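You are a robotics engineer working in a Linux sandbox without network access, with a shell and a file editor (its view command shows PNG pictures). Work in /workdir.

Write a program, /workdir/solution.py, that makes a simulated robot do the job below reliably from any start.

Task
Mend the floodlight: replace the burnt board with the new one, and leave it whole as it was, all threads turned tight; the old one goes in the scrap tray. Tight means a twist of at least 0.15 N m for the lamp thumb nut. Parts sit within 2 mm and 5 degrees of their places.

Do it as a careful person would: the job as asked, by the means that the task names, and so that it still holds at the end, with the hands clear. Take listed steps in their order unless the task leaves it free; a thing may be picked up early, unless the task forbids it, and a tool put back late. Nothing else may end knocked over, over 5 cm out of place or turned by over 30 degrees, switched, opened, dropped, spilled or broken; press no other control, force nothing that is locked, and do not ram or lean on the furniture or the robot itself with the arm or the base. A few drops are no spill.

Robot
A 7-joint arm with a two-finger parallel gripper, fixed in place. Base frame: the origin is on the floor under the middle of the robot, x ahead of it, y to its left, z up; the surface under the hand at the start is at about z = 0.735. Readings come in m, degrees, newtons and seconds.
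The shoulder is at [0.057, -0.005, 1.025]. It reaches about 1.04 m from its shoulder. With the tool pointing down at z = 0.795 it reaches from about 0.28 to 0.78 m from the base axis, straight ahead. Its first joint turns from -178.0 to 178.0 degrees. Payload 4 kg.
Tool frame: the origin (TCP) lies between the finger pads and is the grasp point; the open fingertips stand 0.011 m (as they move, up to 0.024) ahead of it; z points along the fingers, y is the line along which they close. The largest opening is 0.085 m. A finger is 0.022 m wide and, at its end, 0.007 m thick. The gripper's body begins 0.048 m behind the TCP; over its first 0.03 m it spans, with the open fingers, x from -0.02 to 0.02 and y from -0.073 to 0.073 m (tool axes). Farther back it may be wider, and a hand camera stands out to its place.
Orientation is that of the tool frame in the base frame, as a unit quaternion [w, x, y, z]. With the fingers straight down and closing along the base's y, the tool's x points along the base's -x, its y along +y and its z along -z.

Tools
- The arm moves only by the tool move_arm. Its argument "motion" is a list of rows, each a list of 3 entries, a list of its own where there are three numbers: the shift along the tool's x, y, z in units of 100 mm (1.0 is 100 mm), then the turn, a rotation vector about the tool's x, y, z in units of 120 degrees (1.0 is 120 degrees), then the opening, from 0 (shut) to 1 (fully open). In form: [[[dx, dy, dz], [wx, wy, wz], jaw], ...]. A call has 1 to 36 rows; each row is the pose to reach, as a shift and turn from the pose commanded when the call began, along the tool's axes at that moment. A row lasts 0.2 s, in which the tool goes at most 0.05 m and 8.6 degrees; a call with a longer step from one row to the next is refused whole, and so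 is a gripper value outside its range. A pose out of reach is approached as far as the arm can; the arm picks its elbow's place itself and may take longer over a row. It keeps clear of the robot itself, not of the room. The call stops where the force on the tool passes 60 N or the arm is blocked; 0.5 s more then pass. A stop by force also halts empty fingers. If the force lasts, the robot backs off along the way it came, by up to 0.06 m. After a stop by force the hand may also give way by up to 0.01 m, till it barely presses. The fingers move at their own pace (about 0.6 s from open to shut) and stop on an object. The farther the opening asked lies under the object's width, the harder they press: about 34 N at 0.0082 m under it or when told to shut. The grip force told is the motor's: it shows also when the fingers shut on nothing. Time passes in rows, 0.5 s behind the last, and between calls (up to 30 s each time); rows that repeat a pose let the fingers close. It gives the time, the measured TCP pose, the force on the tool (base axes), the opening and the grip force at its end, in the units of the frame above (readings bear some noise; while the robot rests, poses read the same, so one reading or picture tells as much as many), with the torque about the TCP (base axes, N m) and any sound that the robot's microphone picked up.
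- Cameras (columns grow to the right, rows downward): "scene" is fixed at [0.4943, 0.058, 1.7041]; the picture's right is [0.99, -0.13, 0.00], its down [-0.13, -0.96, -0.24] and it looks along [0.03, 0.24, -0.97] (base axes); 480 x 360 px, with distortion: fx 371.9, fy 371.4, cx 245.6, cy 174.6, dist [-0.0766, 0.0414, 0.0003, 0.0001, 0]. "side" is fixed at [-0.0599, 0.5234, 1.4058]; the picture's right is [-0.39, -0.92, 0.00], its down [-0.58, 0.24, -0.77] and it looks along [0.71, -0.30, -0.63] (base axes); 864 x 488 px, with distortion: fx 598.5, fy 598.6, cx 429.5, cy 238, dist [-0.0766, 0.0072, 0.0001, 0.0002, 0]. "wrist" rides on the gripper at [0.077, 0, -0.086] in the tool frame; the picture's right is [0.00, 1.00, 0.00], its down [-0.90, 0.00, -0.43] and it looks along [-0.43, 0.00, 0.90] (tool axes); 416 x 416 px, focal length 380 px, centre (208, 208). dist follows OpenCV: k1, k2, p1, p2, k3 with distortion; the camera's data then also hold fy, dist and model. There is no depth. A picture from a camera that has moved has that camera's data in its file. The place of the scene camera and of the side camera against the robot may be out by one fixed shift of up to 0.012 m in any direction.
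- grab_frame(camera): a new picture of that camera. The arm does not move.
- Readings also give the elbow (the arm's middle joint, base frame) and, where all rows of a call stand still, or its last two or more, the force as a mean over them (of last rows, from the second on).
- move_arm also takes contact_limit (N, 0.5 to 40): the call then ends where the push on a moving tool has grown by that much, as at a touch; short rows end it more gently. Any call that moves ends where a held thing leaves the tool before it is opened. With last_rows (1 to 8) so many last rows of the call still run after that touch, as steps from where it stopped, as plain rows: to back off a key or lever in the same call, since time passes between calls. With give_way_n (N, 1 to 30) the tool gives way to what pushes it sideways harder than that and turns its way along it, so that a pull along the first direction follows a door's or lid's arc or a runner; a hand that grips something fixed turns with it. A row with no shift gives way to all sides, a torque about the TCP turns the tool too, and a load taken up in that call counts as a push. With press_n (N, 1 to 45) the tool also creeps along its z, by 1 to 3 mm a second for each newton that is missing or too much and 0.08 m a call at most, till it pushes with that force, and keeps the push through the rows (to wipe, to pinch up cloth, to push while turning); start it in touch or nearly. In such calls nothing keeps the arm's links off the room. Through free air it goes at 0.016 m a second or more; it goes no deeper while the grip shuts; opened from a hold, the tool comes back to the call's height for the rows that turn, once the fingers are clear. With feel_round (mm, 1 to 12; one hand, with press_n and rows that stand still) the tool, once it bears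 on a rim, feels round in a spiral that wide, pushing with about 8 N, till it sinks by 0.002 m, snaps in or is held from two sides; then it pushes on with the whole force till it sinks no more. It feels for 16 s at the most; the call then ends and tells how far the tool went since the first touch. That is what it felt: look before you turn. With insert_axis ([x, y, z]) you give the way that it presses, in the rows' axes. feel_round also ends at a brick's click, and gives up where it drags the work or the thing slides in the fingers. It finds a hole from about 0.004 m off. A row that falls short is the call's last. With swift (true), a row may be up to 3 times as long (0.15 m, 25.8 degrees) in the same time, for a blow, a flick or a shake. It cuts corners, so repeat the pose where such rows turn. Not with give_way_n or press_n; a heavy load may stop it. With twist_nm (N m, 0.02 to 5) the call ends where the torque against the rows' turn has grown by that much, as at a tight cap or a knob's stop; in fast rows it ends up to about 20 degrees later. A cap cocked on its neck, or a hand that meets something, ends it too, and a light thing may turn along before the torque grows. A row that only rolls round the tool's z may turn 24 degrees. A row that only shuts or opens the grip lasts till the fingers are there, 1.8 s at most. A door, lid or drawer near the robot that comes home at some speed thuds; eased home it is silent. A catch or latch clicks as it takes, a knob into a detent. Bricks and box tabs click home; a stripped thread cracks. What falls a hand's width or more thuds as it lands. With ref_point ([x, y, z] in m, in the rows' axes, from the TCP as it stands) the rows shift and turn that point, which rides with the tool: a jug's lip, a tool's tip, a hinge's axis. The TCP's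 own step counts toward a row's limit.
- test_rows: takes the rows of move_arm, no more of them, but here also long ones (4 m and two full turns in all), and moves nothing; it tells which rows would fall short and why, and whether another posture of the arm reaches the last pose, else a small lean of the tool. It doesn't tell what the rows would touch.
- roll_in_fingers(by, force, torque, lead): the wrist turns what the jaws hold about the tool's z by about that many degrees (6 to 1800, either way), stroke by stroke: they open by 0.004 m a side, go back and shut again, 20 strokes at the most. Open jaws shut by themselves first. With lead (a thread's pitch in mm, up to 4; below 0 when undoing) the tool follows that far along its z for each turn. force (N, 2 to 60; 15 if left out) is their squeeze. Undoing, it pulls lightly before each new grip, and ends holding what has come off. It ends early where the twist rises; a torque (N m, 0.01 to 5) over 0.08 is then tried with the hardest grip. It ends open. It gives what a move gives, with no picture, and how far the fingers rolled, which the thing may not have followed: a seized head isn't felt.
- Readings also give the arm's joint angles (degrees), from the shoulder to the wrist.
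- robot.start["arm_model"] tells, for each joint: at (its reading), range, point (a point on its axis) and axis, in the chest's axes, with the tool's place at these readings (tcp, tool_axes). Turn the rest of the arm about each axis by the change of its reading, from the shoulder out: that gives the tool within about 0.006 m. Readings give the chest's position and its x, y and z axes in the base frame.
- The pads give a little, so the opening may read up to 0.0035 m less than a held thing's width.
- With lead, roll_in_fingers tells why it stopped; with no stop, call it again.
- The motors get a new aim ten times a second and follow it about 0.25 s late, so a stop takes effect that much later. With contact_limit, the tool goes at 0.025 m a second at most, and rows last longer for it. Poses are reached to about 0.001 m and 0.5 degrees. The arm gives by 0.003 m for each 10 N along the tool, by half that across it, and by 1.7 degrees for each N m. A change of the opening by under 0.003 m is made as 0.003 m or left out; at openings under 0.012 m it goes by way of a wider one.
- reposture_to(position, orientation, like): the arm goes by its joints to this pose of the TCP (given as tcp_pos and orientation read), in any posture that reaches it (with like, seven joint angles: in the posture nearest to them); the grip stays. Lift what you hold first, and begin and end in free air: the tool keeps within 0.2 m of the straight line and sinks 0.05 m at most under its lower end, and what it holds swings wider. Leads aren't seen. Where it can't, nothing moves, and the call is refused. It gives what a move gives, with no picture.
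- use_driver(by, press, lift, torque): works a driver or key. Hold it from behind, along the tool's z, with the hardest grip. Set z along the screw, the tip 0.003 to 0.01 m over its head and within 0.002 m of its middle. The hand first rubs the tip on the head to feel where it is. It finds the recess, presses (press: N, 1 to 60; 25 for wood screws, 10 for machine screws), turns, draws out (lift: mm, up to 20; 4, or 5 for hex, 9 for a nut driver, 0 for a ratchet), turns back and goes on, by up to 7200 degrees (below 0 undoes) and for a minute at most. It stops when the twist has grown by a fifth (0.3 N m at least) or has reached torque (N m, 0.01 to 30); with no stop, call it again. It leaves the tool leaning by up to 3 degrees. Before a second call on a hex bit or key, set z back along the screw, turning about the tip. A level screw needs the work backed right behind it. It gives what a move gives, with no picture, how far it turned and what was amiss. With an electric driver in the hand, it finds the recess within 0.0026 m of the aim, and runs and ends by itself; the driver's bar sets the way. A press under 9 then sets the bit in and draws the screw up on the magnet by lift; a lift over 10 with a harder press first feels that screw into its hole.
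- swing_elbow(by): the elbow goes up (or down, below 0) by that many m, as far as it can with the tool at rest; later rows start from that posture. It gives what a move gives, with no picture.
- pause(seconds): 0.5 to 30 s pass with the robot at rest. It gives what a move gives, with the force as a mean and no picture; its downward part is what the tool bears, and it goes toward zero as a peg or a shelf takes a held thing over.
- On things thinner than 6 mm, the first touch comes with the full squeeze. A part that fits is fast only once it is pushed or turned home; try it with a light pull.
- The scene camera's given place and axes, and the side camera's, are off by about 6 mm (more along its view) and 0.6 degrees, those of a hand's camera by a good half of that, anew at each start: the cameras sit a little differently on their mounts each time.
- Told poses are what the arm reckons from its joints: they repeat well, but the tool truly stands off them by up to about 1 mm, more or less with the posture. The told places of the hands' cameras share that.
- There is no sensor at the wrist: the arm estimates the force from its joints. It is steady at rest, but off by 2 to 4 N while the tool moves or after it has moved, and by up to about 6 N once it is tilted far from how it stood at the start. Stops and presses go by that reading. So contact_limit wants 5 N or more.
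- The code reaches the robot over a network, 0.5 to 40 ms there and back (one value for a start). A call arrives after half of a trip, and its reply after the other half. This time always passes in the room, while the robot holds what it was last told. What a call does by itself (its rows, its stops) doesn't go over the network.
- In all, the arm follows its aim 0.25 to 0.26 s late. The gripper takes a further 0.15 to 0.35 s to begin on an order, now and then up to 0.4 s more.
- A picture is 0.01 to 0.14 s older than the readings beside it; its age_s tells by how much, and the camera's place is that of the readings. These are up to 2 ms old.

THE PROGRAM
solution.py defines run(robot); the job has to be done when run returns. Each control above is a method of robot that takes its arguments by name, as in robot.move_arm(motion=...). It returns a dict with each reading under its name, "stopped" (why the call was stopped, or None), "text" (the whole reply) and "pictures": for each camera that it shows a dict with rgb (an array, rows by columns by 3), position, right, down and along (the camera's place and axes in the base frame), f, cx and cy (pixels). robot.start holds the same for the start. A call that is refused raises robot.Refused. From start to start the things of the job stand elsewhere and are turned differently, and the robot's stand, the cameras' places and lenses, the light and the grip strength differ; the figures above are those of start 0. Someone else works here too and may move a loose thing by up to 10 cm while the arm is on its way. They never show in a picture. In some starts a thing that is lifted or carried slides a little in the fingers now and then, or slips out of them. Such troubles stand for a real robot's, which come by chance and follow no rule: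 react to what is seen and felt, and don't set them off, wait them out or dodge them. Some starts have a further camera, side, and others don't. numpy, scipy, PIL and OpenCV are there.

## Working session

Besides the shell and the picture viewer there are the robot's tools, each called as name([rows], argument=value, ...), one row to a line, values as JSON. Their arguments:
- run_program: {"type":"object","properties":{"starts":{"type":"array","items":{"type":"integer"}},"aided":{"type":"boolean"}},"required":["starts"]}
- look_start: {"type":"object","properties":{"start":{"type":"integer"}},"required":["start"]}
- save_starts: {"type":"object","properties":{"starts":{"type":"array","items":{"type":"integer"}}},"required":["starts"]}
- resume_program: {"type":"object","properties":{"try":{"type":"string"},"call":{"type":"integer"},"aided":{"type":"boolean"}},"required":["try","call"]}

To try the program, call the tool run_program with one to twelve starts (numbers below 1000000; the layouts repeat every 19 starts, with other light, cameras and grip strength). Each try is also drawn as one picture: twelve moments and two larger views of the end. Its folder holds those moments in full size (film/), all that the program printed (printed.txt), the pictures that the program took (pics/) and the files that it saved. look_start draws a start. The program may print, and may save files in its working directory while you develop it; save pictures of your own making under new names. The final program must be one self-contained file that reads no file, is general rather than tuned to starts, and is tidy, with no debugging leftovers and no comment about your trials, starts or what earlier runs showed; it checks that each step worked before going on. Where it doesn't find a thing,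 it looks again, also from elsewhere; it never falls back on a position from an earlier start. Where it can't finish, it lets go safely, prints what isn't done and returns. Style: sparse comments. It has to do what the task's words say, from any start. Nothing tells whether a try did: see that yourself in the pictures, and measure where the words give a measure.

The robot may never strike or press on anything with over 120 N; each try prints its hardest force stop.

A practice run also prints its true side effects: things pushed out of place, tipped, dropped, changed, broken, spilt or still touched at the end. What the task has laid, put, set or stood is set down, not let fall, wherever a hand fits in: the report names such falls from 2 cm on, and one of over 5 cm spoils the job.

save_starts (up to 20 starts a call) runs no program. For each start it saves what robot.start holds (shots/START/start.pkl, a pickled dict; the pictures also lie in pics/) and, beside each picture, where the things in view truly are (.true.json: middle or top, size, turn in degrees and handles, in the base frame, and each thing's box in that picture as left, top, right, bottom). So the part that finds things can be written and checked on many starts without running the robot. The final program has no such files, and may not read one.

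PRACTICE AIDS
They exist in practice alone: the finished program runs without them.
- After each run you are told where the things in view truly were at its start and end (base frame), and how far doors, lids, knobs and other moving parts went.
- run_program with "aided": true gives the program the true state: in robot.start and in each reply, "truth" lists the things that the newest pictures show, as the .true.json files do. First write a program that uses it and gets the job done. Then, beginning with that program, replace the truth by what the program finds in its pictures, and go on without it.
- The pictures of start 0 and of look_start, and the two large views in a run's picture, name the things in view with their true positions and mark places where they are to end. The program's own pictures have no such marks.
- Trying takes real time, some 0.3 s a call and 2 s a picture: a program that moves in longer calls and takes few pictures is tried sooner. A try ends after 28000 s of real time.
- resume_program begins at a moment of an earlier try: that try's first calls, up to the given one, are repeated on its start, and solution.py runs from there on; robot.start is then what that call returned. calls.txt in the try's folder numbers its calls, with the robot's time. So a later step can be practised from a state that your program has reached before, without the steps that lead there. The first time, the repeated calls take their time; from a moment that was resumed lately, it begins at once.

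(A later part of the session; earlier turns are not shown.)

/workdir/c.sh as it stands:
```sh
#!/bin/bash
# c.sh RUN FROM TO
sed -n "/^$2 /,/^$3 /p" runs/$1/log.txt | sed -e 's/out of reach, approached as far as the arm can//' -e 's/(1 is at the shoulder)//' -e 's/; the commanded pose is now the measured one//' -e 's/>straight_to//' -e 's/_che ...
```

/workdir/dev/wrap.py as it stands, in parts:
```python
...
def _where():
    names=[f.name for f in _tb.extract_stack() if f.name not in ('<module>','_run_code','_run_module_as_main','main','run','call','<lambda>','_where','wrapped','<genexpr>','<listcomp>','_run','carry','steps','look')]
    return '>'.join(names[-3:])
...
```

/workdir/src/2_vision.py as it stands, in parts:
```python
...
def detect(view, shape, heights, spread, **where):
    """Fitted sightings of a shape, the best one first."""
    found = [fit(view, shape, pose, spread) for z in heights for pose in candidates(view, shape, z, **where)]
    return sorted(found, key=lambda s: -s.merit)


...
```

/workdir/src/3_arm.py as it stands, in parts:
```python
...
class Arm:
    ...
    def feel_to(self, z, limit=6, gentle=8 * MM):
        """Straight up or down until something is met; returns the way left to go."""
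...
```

```bash
cd /workdir; ./c.sh 013_start53 319 372 135 | grep -v 'rise>go\|travel>go'; echo ....; ./c.sh 013_start53 253 285 135 | grep -v 'rise>go\|travel>go'
```

```text
319 PIC 
      fit spacer plate [505.2 435.1 784.6] y134.8 t0.8 e0.91 c1.00 v1.00
      fit spacer plate [505.5 434.9 783.1] y134.8 t0.0 e0.88 c1.00 v1.00
done: put on the spacer plate
INJECT push reflector block [ 0.     0.107 -0.062]
320 go>_inj_run t739.4 [395.8 325.6 869.8] F [1.0, -0.5, -1.8] w0.0/32 
321 travel>feel_to>_inj_run t744.5 [395.6 325.6 761.9] F [0.5, 0.9, -1.6] w0.0/32 
322 _inj_steps>_push>_inj_run t747.6 [431.8 361.  761.9] F [1.3, -0.4, -1.2] w0.0/32 
323 go>_inj_run t748.5 [428.  358.  761.8] F [1.3, -0.6, 0.0] w0.0/32 
324 go>_inj_run t749.8 [427.9 357.2 870.3] F [1.9, 0.4, -1.1] w0.0/32 
325 go>_inj_run t753.0 [429.2 358.6 869.7] F [0.2, 2.0, -0.6] w63.7/0 
326 travel>feel_to>_inj_run t756.9 [429.6 359.1 791.4] F [0.4, 2.2, -0.8] w63.7/0 
327 PIC pick_up
      fit reflector block [429.6 359.  752. ] y134.7 t2.0 e0.03 c1.00 v1.00
      detect reflector block 0.7s [435.7 392.4 767.7] y135.5 t2.6 e0.20 c1.00 v0.86 | [392.7 393.5 765.8] y45.3 t0.8 e0.18 c1.00 v0.96
      detect reflector block 0.3s 
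328 go>_inj_run t759.1 [428.9 359.1 870. ] F [1.2, 1.5, -0.2] w63.7/0 
329 go>_inj_run t760.0 [431.8 356.2 870.2] F [0.9, 2.1, -0.5] w85.3/0 
330 PIC pick_up>locate>look_at
      fit reflector block [428.9 359.9 755.5] y134.6 t3.4 e0.03 c1.00 v1.00
      detect reflector block 1.0s [443.4 399.7 752.9] y135.8 t3.3 e0.23 c1.00 v1.00 | [440.6 397.1 764.5] y135.5 t2.7 e0.22 c1.00 v1.00
      detect reflector block 0.4s [424.9 395.2 802.6] y134.5 t3.5 e0.24 c1.00 v0.87 | [428.1 374.9 841.5] y135.2 t1.2 e0.21 c1.00 v1.00
331 go>_inj_run t763.0 [413.4 394.4 985.3] F [0.6, 0.4, -0.6] w85.3/0 
332 PIC locate>looks_around>look_at
      fit reflector block [429.2 358.  754.7] y133.8 t2.3 e0.04 c1.00 v1.00
      detect reflector block 3.0s [395.8 178.5 747. ] y136.8 t5.2 e0.26 c1.00 v0.92 | [450.7 396.4 764.2] y135.2 t2.8 e0.25 c1.00 v1.00
      detect reflector block 0.5s [473.4 440.9 829.1] y134.9 t16.0 e0.58 c0.18 v1.00 | [484.6 447.9 790.5] y135.0 t3.4 e0.51 c0.18 v1.0
333 go>_inj_run t769.7 [464.6 374.7 984.5] F [2.0, -0.9, -0.2] w85.3/0 
334 PIC locate>looks_around>look_at
      fit reflector block [429.9 359.8 756.6] y134.1 t3.4 e0.04 c1.00 v1.00
      detect reflector block 4.7s [350.  486.8 734.7] y138.1 t4.3 e0.45 c1.00 v0.93 | [444.5 406.4 747.1] y135.1 t2.0 e0.30 c1.00 v1.00
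      detect reflector block 0.8s [502.  429.4 841.7] y135.0 t5.8 e0.45 c0.65 v0.91 | [476.5 399.4 843.9] y134.5 t4.7 e0.29 c1.00 v1.00
335 go>_inj_run t778.4 [445.  323.5 984.7] F [0.3, 0.1, -1.4] w85.3/0 
336 PIC locate>looks_around>look_at
      fit reflector block [429.8 358.4 753.7] y133.9 t2.2 e0.04 c1.00 v1.00
      detect reflector block 2.8s [354.9 493.9 734.2] y140.5 t6.1 e0.55 c1.00 v1.00 | [445.1 390.2 766.8] y135.3 t4.1 e0.32 c1.00 v1.00
      detect reflector block 0.5s [457.6 359.8 803.3] y136.0 t7.3 e0.31 c1.00 v1.00 | [449.6 425.9 800.2] y46.4 t2.9 e0.39 c0.73 v1.00
337 go>_inj_run t787.5 [356.3 589.7 984.8] F [0.7, 1.0, -1.8] w85.3/0 
338 PIC locate>looks_around>look_at
      fit reflector block [426.3 368.4 758.5] y139.2 t2.9 e0.10 c1.00 v1.00
      detect reflector block 5.4s [360.9 475.6 739.5] y140.2 t6.7 e0.57 c1.00 v1.00 | [360.6 477.1 742.3] y140.0 t6.0 e0.56 c1.00 v1.00
      detect reflector block 0.8s [460.6 492.1 841.7] y135.3 t1.2 e0.61 c0.55 v1.00 | [449.3 484.9 845.1] y134.4 t0.5 e0.59 c0.55 v1.00
339 go>_inj_run t795.7 [401.9 390.3 985.1] F [1.5, 1.5, -0.8] w85.3/0 
340 PIC locate>looks_around>look_at
      fit reflector block [425.3 360.5 761.6] y134.2 t3.6 e0.06 c1.00 v1.00
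      detect reflector block 3.0s [405.6 164.9 741.6] y134.2 t1.7 e0.29 c1.00 v1.00 | [405.  172.1 751.7] y133.5 t3.7 e0.27 c1.00 v0.99
      detect reflector block 0.5s [437.3 400.8 809.1] y135.0 t0.7 e0.29 c1.00 v1.00 | [482.1 451.2 830.6] y134.4 t1.4 e0.45 c0.55 v0.99
341 go>_inj_run t801.2 [618.5 358.  984.2] F [0.3, 0.2, -1.8] w85.3/0 
342 PIC locate>looks_around>look_at
      fit reflector block [432.  359.6 752.1] y130.2 t0.7 e0.01 c1.00 v0.38
      detect reflector block 2.8s [695.3 307.8 742.7] y43.5 t3.3 e0.81 c0.45 v1.00 | [695.2 307.9 743. ] y43.6 t3.4 e0.81 c0.41 v1.00
      detect reflector block 0.5s [530.1 392.6 800.1] y41.8 t3.7 e0.27 c0.76 v0.95 | [545.8 371.9 843.2] y67.8 t3.6 e0.23 c0.86 v1.00
343 go>_inj_run t806.5 [511.6 500.2 984.8] F [1.1, 0.8, -0.2] w85.3/0 
344 PIC locate>looks_around>look_at
      fit reflector block [430.9 363.8 759.3] y135.6 t2.5 e0.02 c1.00 v0.96
      detect reflector block 3.5s [694.  308.6 743.8] y43.3 t1.9 e0.89 c0.82 v0.96 | [688.2 318.6 754.9] y43.5 t3.6 e0.81 c0.73 v0.91
      detect reflector block 0.5s [459.9 424.6 811.7] y134.9 t5.2 e0.24 c1.00 v1.00 | [498.2 478.6 844.4] y134.3 t5.6 e0.45 c0.50 v1.00
345 go>_inj_run t813.4 [694.3 308.8 868.9] F [1.6, 1.5, -2.0] w59.0/0 
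346 travel>feel_to>_inj_run t817.3 [693.8 308.2 791.1] F [1.3, 1.9, -0.2] w59.0/0 
347 PIC pick_up
      fit reflector block [693.7 305.8 737.6] y-136.2 t1.9 e0.77 c0.18 v1.00
      detect reflector block 0.7s [699.3 312.2 749.9] y42.6 t2.0 e0.30 c0.77 v1.00 | [711.4 321.  766.3] y42.2 t3.2 e0.29 c0.77 v0.96
      detect reflector block 0.0s 
348 go>_inj_run t819.3 [694.5 308.6 870.5] F [1.2, 0.3, 0.2] w59.0/0 
349 go>_inj_run t820.7 [694.4 308.4 870.1] F [0.0, 1.8, -2.1] w85.3/0 
350 PIC pick_up>locate>look_at
      fit reflector block [695.  306.9 737. ] y-136.4 t3.5 e0.89 c0.23 v1.00
      detect reflector block 1.3s [696.3 308.9 756.2] y42.9 t11.7 e0.45 c0.77 v1.00 | [706.6 317.9 771.1] y43.2 t4.6 e0.37 c0.91 v1.00
      detect reflector block 0.0s 
351 go>_inj_run t824.3 [648.2 326.9 985.1] F [2.0, 0.8, 0.0] w85.3/0 
352 PIC locate>looks_around>look_at
      fit reflector block [695.3 307.7 742.8] y-136.4 t2.7 e0.80 c0.50 v1.00
      detect reflector block 2.0s [695.2 307.7 743. ] y43.7 t2.6 e0.80 c0.50 v1.00 | [695.2 307.8 743.3] y43.8 t2.7 e0.79 c0.50 v1.00
      detect reflector block 0.4s [579.2 370.6 801.6] y45.1 t2.8 e0.22 c1.00 v0.92 | [568.8 356.9 796.8] y51.8 t4.1 e0.23 c0.95 v0.98
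353 go>_inj_run t829.8 [670.5 282.7 984.8] F [1.5, 0.4, -1.2] w85.3/0 
354 PIC locate>looks_around>look_at
      fit reflector block [696.1 307.8 741.2] y-135.9 t5.0 e0.96 c0.18 v1.00
      detect reflector block 1.7s [534.6 382.6 746.3] y46.9 t3.3 e0.38 c0.91 v0.99 | [556.1 367.9 769.5] y62.1 t3.2 e0.36 c0.82 v1.00
      detect reflector block 0.6s [581.5 378.6 807.5] y134.5 t3.5 e0.35 c0.42 v0.78 | [546.3 404.7 787.7] y135.6 t1.6 e0.64 c0.15 v0.62
355 go>_inj_run t835.3 [682.2 259.3 984.6] F [1.1, 1.2, -1.0] w85.3/0 
356 PIC locate>looks_around>look_at
      fit reflector block [695.6 309.8 736.5] y-136.8 t3.1 e0.84 c0.23 v1.00
      detect reflector block 2.2s [695.6 309.6 737.2] y43.2 t3.6 e0.83 c0.27 v1.00 | [695.6 309.7 736.9] y43.2 t3.5 e0.84 c0.23 v1.00
      detect reflector block 0.6s [555.4 391.7 797.6] y127.8 t8.8 e0.48 c0.86 v0.63 | [587.9 408.9 846.3] y134.6 t2.6 e0.25 c0.95 v0.93
357 go>_inj_run t844.3 [356.5 589.9 985.2] F [2.0, 0.3, -0.8] w85.3/0 
358 PIC locate>looks_around>look_at
      fit reflector block [692.1 310.5 742.9] y-136.6 t1.8 e1.00 c0.00 v0.10
      detect reflector block 4.4s [361.1 476.8 741.7] y140.1 t5.9 e0.56 c1.00 v1.00 | [360.9 477.6 743.2] y140.0 t5.6 e0.56 c1.00 v1.00
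      detect reflector block 0.5s [459.3 494.  844.8] y135.4 t0.9 e0.61 c0.55 v1.00 | [450.3 484.  843.8] y134.2 t0.6 e0.58 c0.55 v1.00
359 go>_inj_run t851.2 [402.  390.7 984.9] F [0.0, 1.1, -0.6] w85.3/0 
360 PIC locate>looks_around>look_at
      fit reflector block [694.  308.6 743.8] y-136.7 t1.9 e0.00 c0.00 v0.00
      detect reflector block 2.6s [405.3 167.9 746.5] y134.6 t0.8 e0.29 c1.00 v1.00 | [392.4 180.  745. ] y136.8 t4.5 e0.26 c1.00 v0.98
      detect reflector block 0.5s [437.7 401.  807.7] y135.1 t4.0 e0.29 c1.00 v1.00 | [482.2 451.3 830.3] y134.4 t2.0 e0.46 c0.59 v0.99
361 go>_inj_run t856.4 [618.4 358.  984.7] F [-0.5, 1.2, -1.0] w85.3/0 
362 PIC locate>looks_around>look_at
      fit reflector block [695.6 307.4 742.9] y-136.5 t3.4 e0.84 c0.50 v1.00
      detect reflector block 1.9s [695.5 307.5 743. ] y43.6 t3.4 e0.84 c0.50 v1.00 | [695.4 307.6 743.3] y43.6 t3.4 e0.83 c0.45 v1.00
      detect reflector block 0.4s [571.6 388.2 809.9] y139.4 t6.7 e0.25 c0.82 v0.97 | [555.  363.1 840.3] y39.0 t0.7 e0.20 c1.00 v1.00
363 go>_inj_run t861.2 [513.5 499.2 985.2] F [0.5, 1.2, -0.4] w85.3/0 
364 PIC locate>looks_around>look_at
      fit reflector block [694.3 307.9 743. ] y-136.4 t1.8 e0.91 c0.77 v1.00
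365 go>_inj_run t864.5 [694.4 307.6 869.4] F [1.2, 0.8, -0.6] w20.9/0 
366 travel>feel_to>_inj_run t868.7 [694.1 308.  781.7] F [0.9, 1.0, 1.2] w20.9/0 
367 drag_clear>feel_to>_inj_run t873.0 [694.7 308.  766.4] F [0.5, 0.3, 3.8] w20.9/0 
368 pick_up>drag_clear>_inj_run t875.4 [719.7 291.7 766.3] F [-1.1, 2.0, 1.8] w20.9/0 
369 go>_inj_run t876.7 [719.6 292.  870.5] F [1.5, 1.0, -0.3] w20.9/0 
370 go>_inj_run t879.8 [695.  308.3 870.2] F [1.6, 1.1, -1.7] w85.0/0 
371 PIC drag_clear>locate>look_at
      fit reflector block [696.1 309.5 752.3] y-136.4 t11.4 e0.27 c0.05 v1.00
      detect reflector block 1.2s [722.4 302.7 759.3] y43.2 t3.3 e0.51 c0.55 v1.00 | [713.8 295.3 760.7] y43.7 t17.1 e0.49 c0.55 v1.00
      detect reflector block 0.0s 
372 go>_inj_run t883.4 [647.8 326.7 985.6] F [1.6, 0.6, -0.9] w85.0/0 
....
253 go>_inj_run t622.2 [538.  412.4 870.2] F [0.3, -0.4, -0.9] w56.9/0 
Looking again: the burnt board slipped out of the fingers.
254 grip>_inj_run t623.4 [538.  412.4 870.1] F [0.4, -0.4, -1.1] w60.1/0 
255 PIC 
      fit burnt board [505.9 434.9 777.1] y135.3 t11.7 e0.38 c0.00 v0.93
      detect burnt board 2.2s [510.1 414.6 736.9] y135.2 t2.6 e0.49 c0.00 v1.00 | [499.2 426.  739.8] y134.9 t6.0 e0.46 c0.00 v0.99
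      detect burnt board 0.8s [504.6 425.4 775.7] y134.8 t3.2 e0.34 c0.00 v0.99 | [521.2 432.2 780.8] y134.7 t3.7 e0.34 c0.00 v0.99
256 go>_inj_run t627.9 [536.4 414.  869.7] F [1.0, 0.0, -0.5] w85.0/0 
257 PIC locate>look_at
      fit burnt board [539.6 410.5 732. ] y135.0 t1.3 e0.32 c0.08 v1.00
      detect burnt board 2.1s [552.2 464.4 747.7] y49.3 t14.5 e0.50 c1.00 v1.00 | [550.2 465.9 754.4] y49.1 t14.5 e0.42 c1.00 v1.00
      detect burnt board 0.9s [546.2 466.2 772.4] y46.7 t5.6 e0.42 c0.67 v0.98 | [530.6 452.3 777.1] y45.0 t2.9 e0.43 c0.50 v1.00
258 go>_inj_run t632.4 [521.9 453.8 985. ] F [0.3, 0.9, -2.0] w85.0/0 
259 PIC locate>looks_around>look_at
      fit burnt board [538.9 412.4 738.4] y134.2 t5.3 e0.36 c0.08 v1.00
      detect burnt board 4.1s [547.3 465.  759.8] y44.7 t23.0 e0.97 c1.00 v1.00 | [547.2 465.1 760.5] y44.6 t23.3 e0.97 c1.00 v1.00
      detect burnt board 0.7s [547.5 466.3 763.1] y45.9 t17.9 e0.79 c1.00 v1.00 | [525.8 450.  783.4] y45.8 t2.3 e0.48 c0.62 v1.00
260 go>_inj_run t639.2 [653.  320.3 984.8] F [1.0, 0.8, -0.3] w85.0/0 
261 PIC find_tray>looks_around>look_at
      detect scrap tray 0.5s [693.  305.4 759.1] y43.8 t0.0 e0.92 c1.00 v1.00 | [711.4 320.2 759.1] y41.0 t0.0 e0.41 c0.82 v1.00
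262 go>_inj_run t642.4 [546.6 464.3 869.3] F [1.5, 1.3, -0.5] w60.8/0 
263 travel>feel_to>_inj_run t646.2 [546.3 464.7 793.6] F [0.6, -0.5, 0.2] w60.8/0 
264 PIC pick_up
      fit burnt board [547.3 465.4 762.2] y-135.6 t23.6 e0.85 c1.00 v1.00
265 go>_inj_run t647.1 [546.5 465.1 793.6] F [1.4, 0.7, -1.3] w60.8/0 
266 pick_up>feel_to>_inj_run t649.3 [547.  464.7 773.3] F [0.6, -0.3, -1.0] w60.8/0 
267 PIC pick_up
      fit burnt board [547.4 465.7 762.1] y-135.6 t24.1 e0.79 c1.00 v0.79
268 pick_up>grip>_inj_run t651.0 [547.  465.5 773.3] F [0.9, 0.1, -1.0] w51.8/39 
269 go>_inj_run t652.0 [546.5 465.4 793.8] F [1.5, 0.1, -2.0] w51.8/39 
270 go>_inj_run t653.5 [547.1 465.4 869.3] F [0.7, 0.3, -1.2] w51.8/40 
271 go>_inj_run t659.0 [696.9 308.5 869.2] F [1.5, 0.1, -1.8] w51.8/40 
272 PIC over>check_hold
      fit burnt board [695.2 306.5 858.9] y44.4 t15.2 e0.82 c1.00 v0.72
      HOLD [ 2.64 -0.03 10.76] [  24.1    3.7 -178.3] was [ 2.06  0.   11.01] [-24.2  -2.2 178. ]
      fit scrap tray [694.3 304.  759.1] y44.0 t0.0 e1.00 c1.00 v0.27
273 go>_inj_run t660.0 [696.8 308.9 869.9] F [0.2, -0.3, -1.6] w51.8/40 
274 travel>feel_to>_inj_run t663.6 [697.4 308.6 798.1] F [0.9, 0.6, -0.6] w51.8/40 
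275 set_down>feel_to>_inj_run t666.9 [697.3 309.  766.7] F [0.8, 1.8, -1.1] w51.8/40 |  12: CONTACT 
276 set_down>feel_to>_inj_run t669.7 [697.4 308.9 763.8] F [1.1, -0.6, -0.1] w51.8/39 |  9: CONTACT 
277 set_down>feel_to>_inj_run t671.4 [697.2 309.1 762.1] F [1.4, -0.6, 4.4] w51.8/40 
278 release>grip>_inj_run t673.0 [696.8 309.  761.8] F [0.9, 0.4, -0.6] w60.8/0 
279 go>_inj_run t674.3 [697.7 307.9 870.8] F [2.1, -0.3, -1.5] w60.8/0 
280 PIC 
      fit burnt board [695.4 307.7 743.1] y43.7 t1.5 e0.97 c1.00 v1.00
      fit burnt board [695.6 307.7 742.1] y43.8 t0.0 e0.93 c1.00 v1.00
281 go>_inj_run t681.1 [652.6 321.5 984.7] F [1.1, 1.0, -1.8] w85.0/0 
282 PIC find_tray>looks_around>look_at
      detect scrap tray 0.6s [694.6 303.6 759.1] y43.9 t0.0 e0.75 c1.00 v1.00 | [673.4 286.5 759.1] y43.6 t0.0 e0.47 c0.80 v0.86
done: lay the burnt board in the scrap tray
283 go>_inj_run t684.6 [457.9 596.1 869.8] F [1.1, 0.4, -1.3] w60.8/0 
284 travel>feel_to>_inj_run t688.4 [457.5 596.2 791.2] F [1.1, 0.0, -0.8] w60.8/0 
285 PIC pick_up
```

View /workdir/runs/013_start53/film.png

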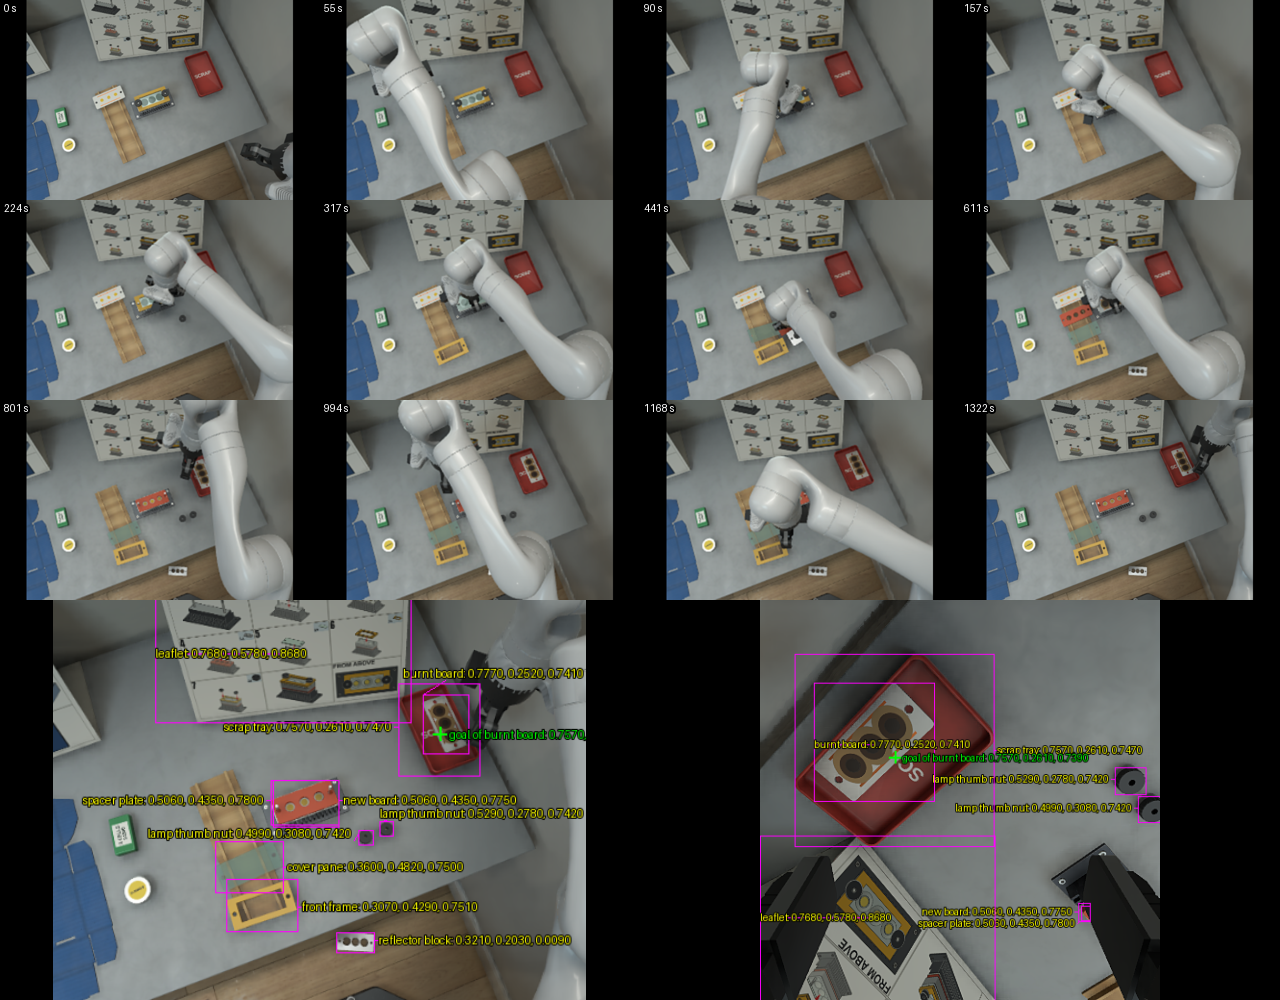

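```bash
cd /workdir; sed -i "s/'carry','steps','look')/'carry','steps','look','_inj_run','straight_to','_check_hold')/" dev/wrap.py; sed -i "s#-e 's/>straight_to//'#-e 's/>straight_to//' -e 's/>_inj_run//'#" c.sh; ./c.sh 013_start53 157 240 120 | grep -v ' go t\|detect.* e0.[0-4]\|e0.[0-4]. c.... v....$\|s $' | awk '/fit/{if(f++>0)next} /^[0-9]/{f=0} {print}' | sed 's/spacer plate//' | head -110
```

```text
Looking again: the  slipped out of the fingers.
158 grip t403.3 [481.6 460.1 869.2] F [1.4, -0.1, -1.5] w56.5/0 
159 PIC 
      fit  [502.3 438.2 789.7] y135.0 t3.6 e0.64 c0.00 v1.00
      detect  1.2s [442.5 418.2 750.1] y136.6 t5.6 e0.94 c1.00 v0.88 | [442.5 418.3 750.3] y136.6 t5.7 e0.94
161 PIC locate>look_at
      fit  [442.7 419.2 752.8] y135.8 t7.3 e0.96 c1.00 v1.00
163 travel>feel_to t413.4 [442.8 419.3 791.8] F [0.0, 0.5, 0.3] w20.9/0 
164 drag_clear>feel_to t417.5 [443.  418.5 774.4] F [1.4, 0.7, 0.7] w20.5/0 |  18: CONTACT 
165 drag_clear>feel_to t419.3 [442.8 419.  774.4] F [2.2, -0.2, 0.7] w20.5/0 |  6: CONTACT 
166 pick_up>drag_clear t421.6 [414.  411.9 773. ] F [2.8, -0.7, 1.2] w20.9/0 
169 PIC drag_clear>locate>look_at
      detect  1.0s [436.4 406.1 749.9] y145.2 t8.2 e0.94 c1.00 v1.00 | [436.4 406.  752.4] y144.9 t4.6 e0.78
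      fit  [436.5 406.6 754.1] y145.4 t0.0 e0.65 c0.95 v1.00
171 travel>feel_to t434.7 [436.4 406.2 788.5] F [1.0, 0.8, -0.4] w20.9/0 
172 drag_clear>feel_to t439.0 [436.9 406.4 773.2] F [0.4, -0.1, 1.0] w20.9/0 |  19: CONTACT 
173 drag_clear>feel_to t441.1 [436.8 406.3 773. ] F [1.8, -0.2, -0.1] w20.9/0 |  8: CONTACT 
174 pick_up>drag_clear t443.6 [408.5 394.6 770.6] F [1.2, 0.4, -0.2] w20.9/0 
177 PIC drag_clear>locate>look_at
      detect  1.0s [425.8 390.9 751.4] y152.2 t23.1 e0.79 c1.00 v1.00 | [426.5 390.2 739.3] y152.5 t11.1 e0.
179 travel>feel_to t456.5 [425.4 391.1 790. ] F [0.9, 0.7, 0.0] w21.2/0 
180 drag_clear>feel_to t461.1 [426.9 391.5 772. ] F [1.7, 0.0, 1.9] w21.2/0 |  20: CONTACT 
181 drag_clear>feel_to t463.0 [426.7 391.2 771.9] F [2.6, 0.7, 1.1] w21.2/0 |  6: CONTACT 
182 pick_up>drag_clear t465.3 [399.3 376.  769.8] F [0.4, -0.3, -1.9] w21.2/0 
185 PIC drag_clear>locate>look_at
      detect  1.5s [422.  386.6 741.4] y158.5 t0.7 e0.94 c1.00 v1.00 | [421.7 386.7 742. ] y158.5 t0.2 e0.90
      fit  [421.7 386.7 742.1] y158.5 t0.0 e0.90 c1.00 v1.00
187 travel>feel_to t479.5 [421.6 387.3 781.2] F [2.1, -0.1, -0.1] w20.5/0 
188 drag_clear>feel_to t484.2 [421.6 386.8 766. ] F [0.3, 0.0, -0.5] w20.5/0 |  21: CONTACT 
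189 drag_clear>feel_to t486.1 [421.7 387.1 765.9] F [0.8, 0.1, -1.0] w20.5/0 |  7: CONTACT 
190 pick_up>drag_clear t488.4 [397.1 372.6 765.8] F [2.8, 2.4, 1.3] w20.5/0 
193 PIC drag_clear>locate>look_at
      detect  1.9s [403.  374.7 742.5] y158.9 t0.5 e0.83 c0.95 v1.00 | [400.7 375.4 750.8] y158.9 t3.8 e0.63
      fit  [403.2 374.6 742.1] y158.9 t0.0 e0.83 c0.95 v1.00
195 travel>feel_to t500.9 [366.  388.5 792.8] F [1.9, -0.4, 0.8] w57.2/0 
196 PIC pick_up
      fit  [402.9 374.5 741.7] y158.9 t0.3 e0.75 c0.91 v1.00
198 pick_up>feel_to t503.7 [364.5 389.8 772.3] F [-0.2, 1.0, 1.9] w57.6/0 |  4: CONTACT 
199 pick_up>feel_to t504.8 [364.7 389.6 772.3] F [0.7, 0.7, 1.2] w57.6/0 |  2: CONTACT 
203 travel>feel_to t514.4 [402.9 374.2 780.8] F [0.6, 1.8, 0.0] w21.2/0 
204 drag_clear>feel_to t519.1 [402.7 374.8 766.1] F [0.5, 1.0, 0.1] w21.2/0 |  21: CONTACT 
205 drag_clear>feel_to t520.8 [402.7 374.9 766.1] F [1.2, 1.4, -1.1] w21.2/0 |  6: CONTACT 
206 pick_up>drag_clear t523.1 [377.1 359.7 766.1] F [1.9, 0.9, 2.5] w21.2/0 
209 PIC drag_clear>locate>look_at
      detect  1.4s [393.3 364.3 741.7] y154.2 t0.6 e0.84 c0.95 v1.00 | [391.9 365.  743.9] y154.0 t1.1 e0.76
      fit  [393.2 364.3 742.1] y154.2 t0.0 e0.85 c0.95 v1.00
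211 travel>feel_to t537.2 [393.  364.5 781.4] F [1.7, -0.2, -0.4] w20.5/0 
212 drag_clear>feel_to t541.8 [393.5 363.8 766.1] F [0.1, 1.8, 0.8] w20.5/0 |  20: CONTACT 
213 drag_clear>feel_to t543.5 [393.6 364.4 766.1] F [0.9, 0.4, -0.5] w20.5/0 |  6: CONTACT 
214 pick_up>drag_clear t545.9 [368.6 348.5 766. ] F [3.6, 2.1, 4.4] w20.5/0 
217 PIC drag_clear>locate>look_at
      detect  1.2s [381.  352.3 741.9] y147.9 t0.7 e0.72 c0.95 v1.00 | [380.5 352.6 743.5] y147.6 t1.1 e0.70
      fit  [381.  352.3 742.1] y147.9 t0.0 e0.74 c0.95 v1.00
219 travel>feel_to t559.7 [381.  352.2 780.8] F [2.0, 0.4, -1.1] w21.2/0 
220 drag_clear>feel_to t564.2 [380.9 353.  766.1] F [2.5, -0.4, 0.6] w21.2/0 |  20: CONTACT 
221 drag_clear>feel_to t566.0 [381.2 353.2 766. ] F [1.6, 0.3, 0.1] w21.2/0 |  7: CONTACT 
222 pick_up>drag_clear t571.0 [313.5 308.3 766. ] F [1.9, 0.8, 5.9] w21.2/0 {'heard': 'thud'}
225 PIC drag_clear>locate>look_at
      detect  1.1s [332.9 313.8 740.2] y140.0 t1.8 e0.99 c1.00 v1.00 | [333.  314.1 740.9] y139.7 t1.1 e0.96
      fit  [333.  314.4 742.1] y139.5 t0.0 e0.96 c1.00 v1.00
227 travel>feel_to t582.0 [332.5 314.5 792.5] F [1.6, 0.2, 0.5] w57.2/0 
228 PIC pick_up
      fit  [333.2 313.7 741.2] y139.5 t0.4 e0.98 c1.00 v1.00
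230 pick_up>feel_to t585.8 [332.8 313.9 757.4] F [0.6, 1.3, -1.0] w57.2/0 
231 PIC pick_up
      fit  [333.4 313.7 741.4] y139.5 t0.2 e0.92 c1.00 v1.00
232 pick_up>grip t587.5 [332.8 313.9 757.4] F [1.0, -0.4, -1.0] w47.9/39 
236 PIC over>check_hold
      fit  [407.2 539.6 853.8] y138.3 t0.3 e0.89 c1.00 v0.88
      HOLD [-0.28 -0.32 16.15] [-0.  -0.2 -0. ] was [-0.58  0.   15.98] [-0.2 -0.1 -0.2]
238 travel>feel_to t597.0 [407.3 539.7 804.7] F [1.1, 0.4, -0.3] w47.9/40 
239 set_down>feel_to t601.3 [408.  540.7 769.5] F [1.5, -0.3, -0.9] w47.9/39 |  15: CONTACT 
240 set_down>feel_to t603.4 [407.5 540.8 769.5] F [0.8, 0.7, -0.5] w47.9/40 |  6: CONTACT 
```

```bash
cd /workdir; cat > k.sh <<'E'
#!/bin/bash
# k.sh RUN FROM TO : key lines only
./c.sh $1 $2 $3 115 | grep -v ' go t\|>go t\|detect.* e0.[0-5]\|e0.[0-5]. c.... v....$\|s $\|travel>feel_to.*/0 $\|c0.[0-3]. v' | awk '/fit|detect/{if(f++>0)next; sub(/ *(fit|detect) [a-z ]*/," "); sub(/ \|.*/,""); printf "%s\n",$0; next} /PIC/{f=0; printf "%s PIC",$1; p=1; next} {if(p)printf "\n"; p=0; print}' | grep -v '^$' | sed -e 's/ t[0-9.]* \[/ [/' -e 's/  */ /g'
E
chmod +x k.sh; echo 50; ./k.sh 013_start50 135 182 | head -48; echo 50b; ./k.sh 013_start50 305 335 | head -24;  echo 54; ./k.sh 013_start54 130 200 | head -60
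```

```text
50
Looking again: the cover pane slipped out of the fingers.
136 grip [452.5 411.2 871. ] F [-2.8, 1.2, 0.6] w58.3/0 
137 PIC 0.7s [464.9 404.2 807.9] y137.6 t3.1 e0.67 c0.91 v1.00
139 PIC141 PIC 0.6s [469. 403.4 818.3] y134.0 t6.9 e0.68 c0.82 v1.00
144 PIC147 PIC 0.5s [456.1 412.2 805. ] y138.2 t8.2 e0.66 c1.00 v0.74
150 PIC [453.4 415.3 805.3] y137.1 t9.4 e0.65 c0.91 v0.80
154 PIC157 PIC 0.5s [455.5 412.9 805.9] y137.7 t6.6 e0.63 c1.00 v1.00
160 PIC163 PIC [456.5 412.3 806. ] y137.7 t6.3 e0.64 c1.00 v1.00
166 PIC169 PIC [456.8 412. 805.1] y137.6 t6.5 e0.61 c1.00 v1.00
172 PIC175 PIC [455.8 408.6 822.7] y141.0 t13.2 e0.80 c1.00 v1.00
178 PIC [457.2 407.7 822.1] y141.0 t13.9 e0.91 c1.00 v1.00
180 pick_up>feel_to [459.3 406. 830.6] F [-1.9, -0.4, 1.4] w59.3/0 
181 PIC [456.9 407.7 822.5] y141.0 t13.9 e0.98 c1.00 v0.90
182 pick_up>grip [459.1 406.5 830.2] F [-1.4, -0.3, -1.3] w50.0/27 
50b
308 PIC 0.7s [423. 349.5 750.5] y134.8 t4.4 e0.76 c1.00 v0.80
312 drag_clear>feel_to [420.3 350.7 778.1] F [-1.8, 0.1, 1.8] w20.7/0 | 16: CONTACT 
313 drag_clear>feel_to [420.5 350.9 778. ] F [-2.3, 0.5, 1.4] w20.3/0 | 6: CONTACT 
314 pick_up>drag_clear [399.4 329.9 777.9] F [0.5, 2.7, 3.2] w20.7/0 
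317 PIC 1.3s [400.4 330.1 754.9] y134.8 t0.6 e0.88 c1.00 v1.00
320 PIC [400.4 330.4 754.3] y134.9 t0.2 e0.90 c1.00 v1.00
322 pick_up>feel_to [400. 330.4 758.5] F [-1.7, 0.0, 0.6] w63.3/0 
323 PIC [400.3 330.3 754.3] y134.9 t0.1 e0.86 c1.00 v0.81
324 pick_up>grip [400. 330.4 758.4] F [-1.6, 0.0, 0.9] w54.0/27 
328 PIC [469.5 399.5 867. ] y134.8 t0.1 e0.87 c1.00 v0.77
 HOLD [-0.33 -0.25 4.1 ] [-0.1 0.3 -0.1] was [-0.27 0. 4.1 ] [ 0. 0.1 -0.2]
330 stack>feel_to [469.7 400.5 839.3] F [-1.0, -0.6, 0.3] w54.0/27 
331 PIC [469.8 400.1 835.2] y134.8 t0.1 e0.87 c1.00 v0.77
 HOLD [-0.34 -0.24 4.13] [-0. 0.3 -0.1] was [-0.33 -0.25 4.1 ] [-0.1 0.3 -0.1]
332 stack>feel_to [470. 400.9 806.9] F [-1.2, 0.3, 5.9] w54.0/27 
333 release>grip [469.9 400.8 806.8] F [-1.4, -0.3, 1.2] w62.3/0 
335 PIC
54
Looking again: the cover pane slipped out of the fingers.
131 grip [500. 373.2 869.8] F [-0.4, -0.8, 1.3] w58.1/0 
132 PIC 1.0s [502.3 373.9 753.2] y138.4 t1.4 e0.60 c1.00 v1.00
134 PIC136 PIC [501.7 369.7 744.4] y135.0 t2.1 e0.68 c1.00 v1.00
139 PIC142 PIC [508.8 364.5 754.4] y134.6 t7.0 e0.60 c1.00 v1.00
144 PIC [508.3 362.8 748.4] y133.2 t2.0 e0.75 c1.00 v1.00
147 PIC150 PIC [507.8 365.2 755.7] y134.5 t6.4 e0.60 c1.00 v1.00
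153 PIC156 PIC 1.0s [502.3 373.2 754.1] y137.8 t1.8 e0.63 c1.00 v1.00
159 PIC162 PIC [502.3 373.8 751.6] y138.1 t1.9 e0.63 c1.00 v1.00
165 PIC168 PIC170 PIC [500.7 370.7 748.9] y135.3 t8.8 e0.82 c1.00 v1.00
173 PIC176 PIC [500.7 373.8 759.1] y135.9 t13.0 e0.77 c1.00 v1.00
179 PIC [500.8 373.4 762. ] y135.9 t13.3 e0.82 c1.00 v1.00
181 pick_up>feel_to [497.7 375.4 777.7] F [-1.5, -1.0, 2.6] w59.2/0 
182 PIC [500.8 373.4 762.4] y135.9 t13.7 e0.73 c1.00 v1.00
183 pick_up>grip [497.9 375.6 777.2] F [-1.3, 0.1, 3.4] w0.0/33 
184 pick_up>grip [498. 375.6 777.3] F [-1.3, 0.1, 3.6] w59.5/0 
189 PIC 0.7s [498. 364. 745.8] y134.2 t6.3 e0.93 c1.00 v0.92
193 PIC [499.6 363. 745.4] y134.3 t7.0 e0.98 c1.00 v1.00
195 pick_up>feel_to [485.6 376.1 759.6] F [0.5, -1.4, 2.1] w59.5/0 
196 PIC [499.7 362.8 745.7] y134.3 t6.7 e1.00 c1.00 v0.72
197 pick_up>grip [485.2 376.4 759.8] F [0.4, -1.9, 1.5] w50.0/40 
```

```bash
cd /workdir && ls && wc -l src/*.py && cat src/1_geometry.py && cat build.py ed.py
```

```text
__pycache__
build.py
c.sh
cal007.pkl
corr004.pkl
dev
ed.py
k.sh
lm.py
mont.py
odd.py
pics
runs
shots
solution.py
src
src_009
start0
stats.py
summ.py
t1.py
t10.py
t11.py
t12.py
t13.py
t14.py
t15.py
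t16.py
t17.py
t18.py
t19.py
t2.py
t3.py
t4.py
t5.py
t6.py
t7.py
t8.py
t9.py
v
vt.py
  202 src/1_geometry.py
  292 src/2_vision.py
  213 src/3_arm.py
  674 src/4_job.py
 1381 total
"""Replace the burnt board of a floodlight with the new one."""
from contextlib import suppress
from dataclasses import dataclass
from functools import partial
from itertools import chain

import cv2
import numpy as np
from numpy.linalg import norm
from scipy.spatial.transform import Rotation

MM = 0.001
UP = np.array([0.0, 0.0, 1.0])
TABLE_ABOUT = 0.735

# Heights over the table.
FIN_TOP = 24 * MM
SINK_TOP = 38 * MM
FRAME_TOP = 80 * MM
STUD_TOP = 88 * MM
RACK_FLOOR = 4 * MM
RACK_TOP = 12 * MM
TRAY_FLOOR = 4 * MM
TRAVEL = 135 * MM
OVERVIEW = 250 * MM

STUD_OFFSET = 50 * MM
PITCH = 1 * MM


class Trouble(Exception):
    """A step that can't be completed."""


# ---------------------------------------------------------------- geometry

class Pose:
    def __init__(self, p=(0, 0, 0), R=np.eye(3)):
        self.p = np.array(p, float)
        self.R = np.array(R, float)

    def __matmul__(self, other):
        return Pose(self.of(other.p), self.R @ other.R)

    def of(self, points):
        return np.asarray(points) @ self.R.T + self.p

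    def inv(self):
        return Pose(-self.R.T @ self.p, self.R.T)

    def moved(self, shift):
        return Pose(self.p + shift, self.R)

    def at_height(self, z):
        return Pose([*self.p[:2], z], self.R)

    def nudged(self, d):
        """Shifted by d[:3] and turned by d[3:] in its own axes."""
        return self @ Pose(d[:3], Rotation.from_rotvec(d[3:6]).as_matrix())

    @property
    def yaw(self):
        return np.degrees(np.arctan2(self.R[1, 0], self.R[0, 0]))

    @property
    def tilt(self):
        return np.degrees(np.arccos(min(1.0, abs(self.R[2, 2]))))


def turn(axis, degrees):
    return Rotation.from_rotvec(np.asarray(axis, float) * degrees, degrees=True).as_matrix()


def level(p, yaw=0.0):
    return Pose(p, turn(UP, yaw))


def wrap(degrees, period=360.0):
    return (degrees + period / 2) % period - period / 2


def unit(v):
    return v / np.maximum(norm(v, axis=-1, keepdims=True), 1e-12)


def gap_xy(a, b):
    return float(norm(a.p[:2] - b.p[:2]))


def box_corners(xs, ys, zs):
    return np.array([[x, y, z] for x in xs for y in ys for z in zs], float)


def fingertip(opening):
    """How far the fingertips stand ahead of the TCP."""
    return np.sqrt(0.05715 ** 2 - (opening / 2 - 0.006) ** 2) - 0.03285


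# ---------------------------------------------------------------- the things
# Shapes are given in mm, from the middle of the top face, with x along the length.

MARK, RIM, FOOT = 0, 1, 2


def ring(x, y, r, z=0.0, role=MARK, step=2.0):
    a = np.linspace(0, 2 * np.pi, max(12, int(2 * np.pi * r / step)), endpoint=False)
    return [(x + r * c, y + r * s, z, c, s, role) for c, s in zip(np.cos(a), np.sin(a))]


def lines(half_x, y, z=0.0, role=MARK, step=2.0):
    xs = np.linspace(-half_x, half_x, int(2 * half_x / step) + 1)
    return [(x, s * y, z, 0, s, role) for s in (-1, 1) for x in xs]


def oblong(length, width, corner, z=0.0, role=MARK, step=2.0):
    ends = lines(width / 2 - corner, length / 2, z, role, step / 1.5)
    return (lines(length / 2 - corner, width / 2, z, role, step)
            + [(y, x, z, ny, nx, role) for x, y, z, nx, ny, role in ends])


def slab(length, width, height, corner):
    return oblong(length, width, corner, 0, RIM) + oblong(length, width, corner, -height, FOOT)


def puck(x, z):
    return (ring(x, 0, 12.35, z, RIM, 1.3) + ring(x, 0, 12.35, z - 9.5, FOOT, 1.3)
            + ring(x, 0, 3.1, z, MARK, 1.0))


def spots(radius):
    return [e for x in (-28, 0, 28) for e in ring(x, 0, radius)]


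def dots(xs, ys, z=0.0):
    return [(x, y, z) for x in xs for y in ys]


class Shape:
    """Edges and coloured places of a thing."""

    def __init__(self, name, size, edges, colours, bodies=(), glass=False):
        edges = np.array(edges, float)
        self.name = name
        self.length, self.width, self.height = np.array(size) * MM
        self.points = edges[:, :3] * MM
        self.normals = np.column_stack([edges[:, 3:5], np.zeros(len(edges))])
        self.roles = edges[:, 5]
        self.colours = {k: np.array(v, float) * MM for k, v in colours.items()}
        self.bodies = [np.array(b, float) * MM for b in bodies]
        self.round = self.length == self.width
        self.glass = glass
        self.wall = 0.0 if self.round or glass else -self.points[self.roles == FOOT, 2].min(initial=0.0)

    def corners(self, margin=0.0):
        x, y = self.length / 2 + margin, self.width / 2 + margin
        return box_corners((-x, x), (-y, y), (-self.height, 0))

    def covers(self, pose, points, margin=0.0):
        return (np.abs(pose.inv().of(points)[..., :2]) < [self.length / 2 + margin, self.width / 2 + margin]).all(-1)


def plate(name, width, height, corner, edges, colours):
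    holes = ring(-50, 0, 3.8, step=1.2) + ring(50, 0, 3.8, step=1.2)
    return Shape(name, (116, width, height), slab(116, width, height, corner) + holes + edges, colours)


ALONG = range(-50, 51, 10)
WINDOW = oblong(84, 36, 1.5)
TRACKS = lines(38, 17.8, step=4) + lines(38, 20.2, step=4)
NUT_FACE = [(8 * np.cos(a), 8 * np.sin(a), 0) for a in np.arange(12) * np.pi / 6]

FRAME = plate("front frame", 56, 8, 1.5, WINDOW, {"yellow": dots(ALONG, (-23, 23))})
PANE = Shape("cover pane", (116, 50, 6), slab(116, 50, 6, 4), {"green": dots(ALONG, (-19, -9, 9, 19))}, glass=True)
REFLECTOR = plate("reflector block", 54, 18, 4, spots(13), {"grey": dots(ALONG, (-20, 20))})
SPACER = plate("spacer plate", 48, 7, 4, spots(9), {"red": dots(ALONG, (-17, 17))})
NEW_BOARD = plate("new board", 52, 3, 4, spots(6.2) + TRACKS,
                  {"yellow": dots((-30, -26, -2, 2, 26, 30), (-2, 2)), "grey": dots(ALONG, (-12, 12))})
BURNT_BOARD = plate("burnt board", 52, 3, 4, spots(12.5),
                    {"wood": dots((-32, -24, -4, 4, 24, 32), (-15.5, 15.5)),
                     "grey": dots((-53, -47, 47, 53), (-14, 14))})
NUT = Shape("thumb nut", (24.4, 24.4, 14), puck(0, 0), {"dark": NUT_FACE})
RACK = Shape("parts rest", (290, 90, 12),
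             lines(143, 27, step=5) + lines(143, 33, step=5)
             + oblong(290, 90, 2, -8, RIM, 5) + oblong(290, 90, 2, -12, FOOT, 5),
             {"wood": dots(range(-135, 136, 15), (-18, 0, 18), -8)})
TRAY = Shape("scrap tray", (170, 100, 24), oblong(170, 100, 9, 0, RIM, 4) + oblong(164, 94, 9, -24, FOOT, 4),
             {"red": dots((-70, -55, -40, -25, 25, 40, 55, 70), (-36, -18, 0, 18, 36), -10)})

SCREWS = [e for x in (-70, 70) for y in (-27, 27) for e in ring(x, y, 3.5, -74.2, step=1.2)]
STACK_BODY = [(-58, -28, -76), (58, 28, -8.5)]
NUT_BODIES = [[(x - 10.5, -10.5, 0.5), (x + 10.5, 10.5, 13.5)] for x in (-50, 50)]
LAMP = Shape("floodlight", (154, 72, 80),
             [e for e in slab(116, 56, 8, 1.5) + WINDOW if np.hypot(abs(e[0]) - 50, e[1]) > 14]
             + puck(-50, 14) + puck(50, 14) + SCREWS,
             {"yellow": dots(range(-30, 31, 10), (-23, 23)),
              "dark": [(x + dx, y, 14) for x, y, _ in NUT_FACE for dx in (-50, 50)]},
             [STACK_BODY] + NUT_BODIES)
LAMP_FOOT = Shape("floodlight's foot", (154, 72, 80), SCREWS, {"dark": dots((-72, 72), (-12, 0, 12), -76)},
                  [STACK_BODY])



"""build.py final | dev [extra.py] [RUN CALL]"""
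import sys,glob
src=''.join(open(f).read() for f in sorted(glob.glob('/workdir/src/*.py')))
a=sys.argv[1:]
if a[0]=='dev':
    extra=[x for x in a[1:] if x.endswith('.py')]; rest=[x for x in a[1:] if not x.endswith('.py')]
    for e in extra: src+='\n'+open(e).read()
    src+='\nREPLAY=%r\n'%((f'/workdir/runs/{rest[0]}*/log.pkl',int(rest[1])) if rest else None,)+open('/workdir/dev/wrap.py').read()
open('/workdir/solution.py','w').write(src)
import glob
def sub(a,b):
    hits=[f for f in glob.glob('/workdir/src/*.py') if a in open(f).read()]
    assert len(hits)==1,(a[:60],hits)
    s=open(hits[0]).read(); assert s.count(a)==1,(a[:60],s.count(a)); open(hits[0],'w').write(s.replace(a,b))
```

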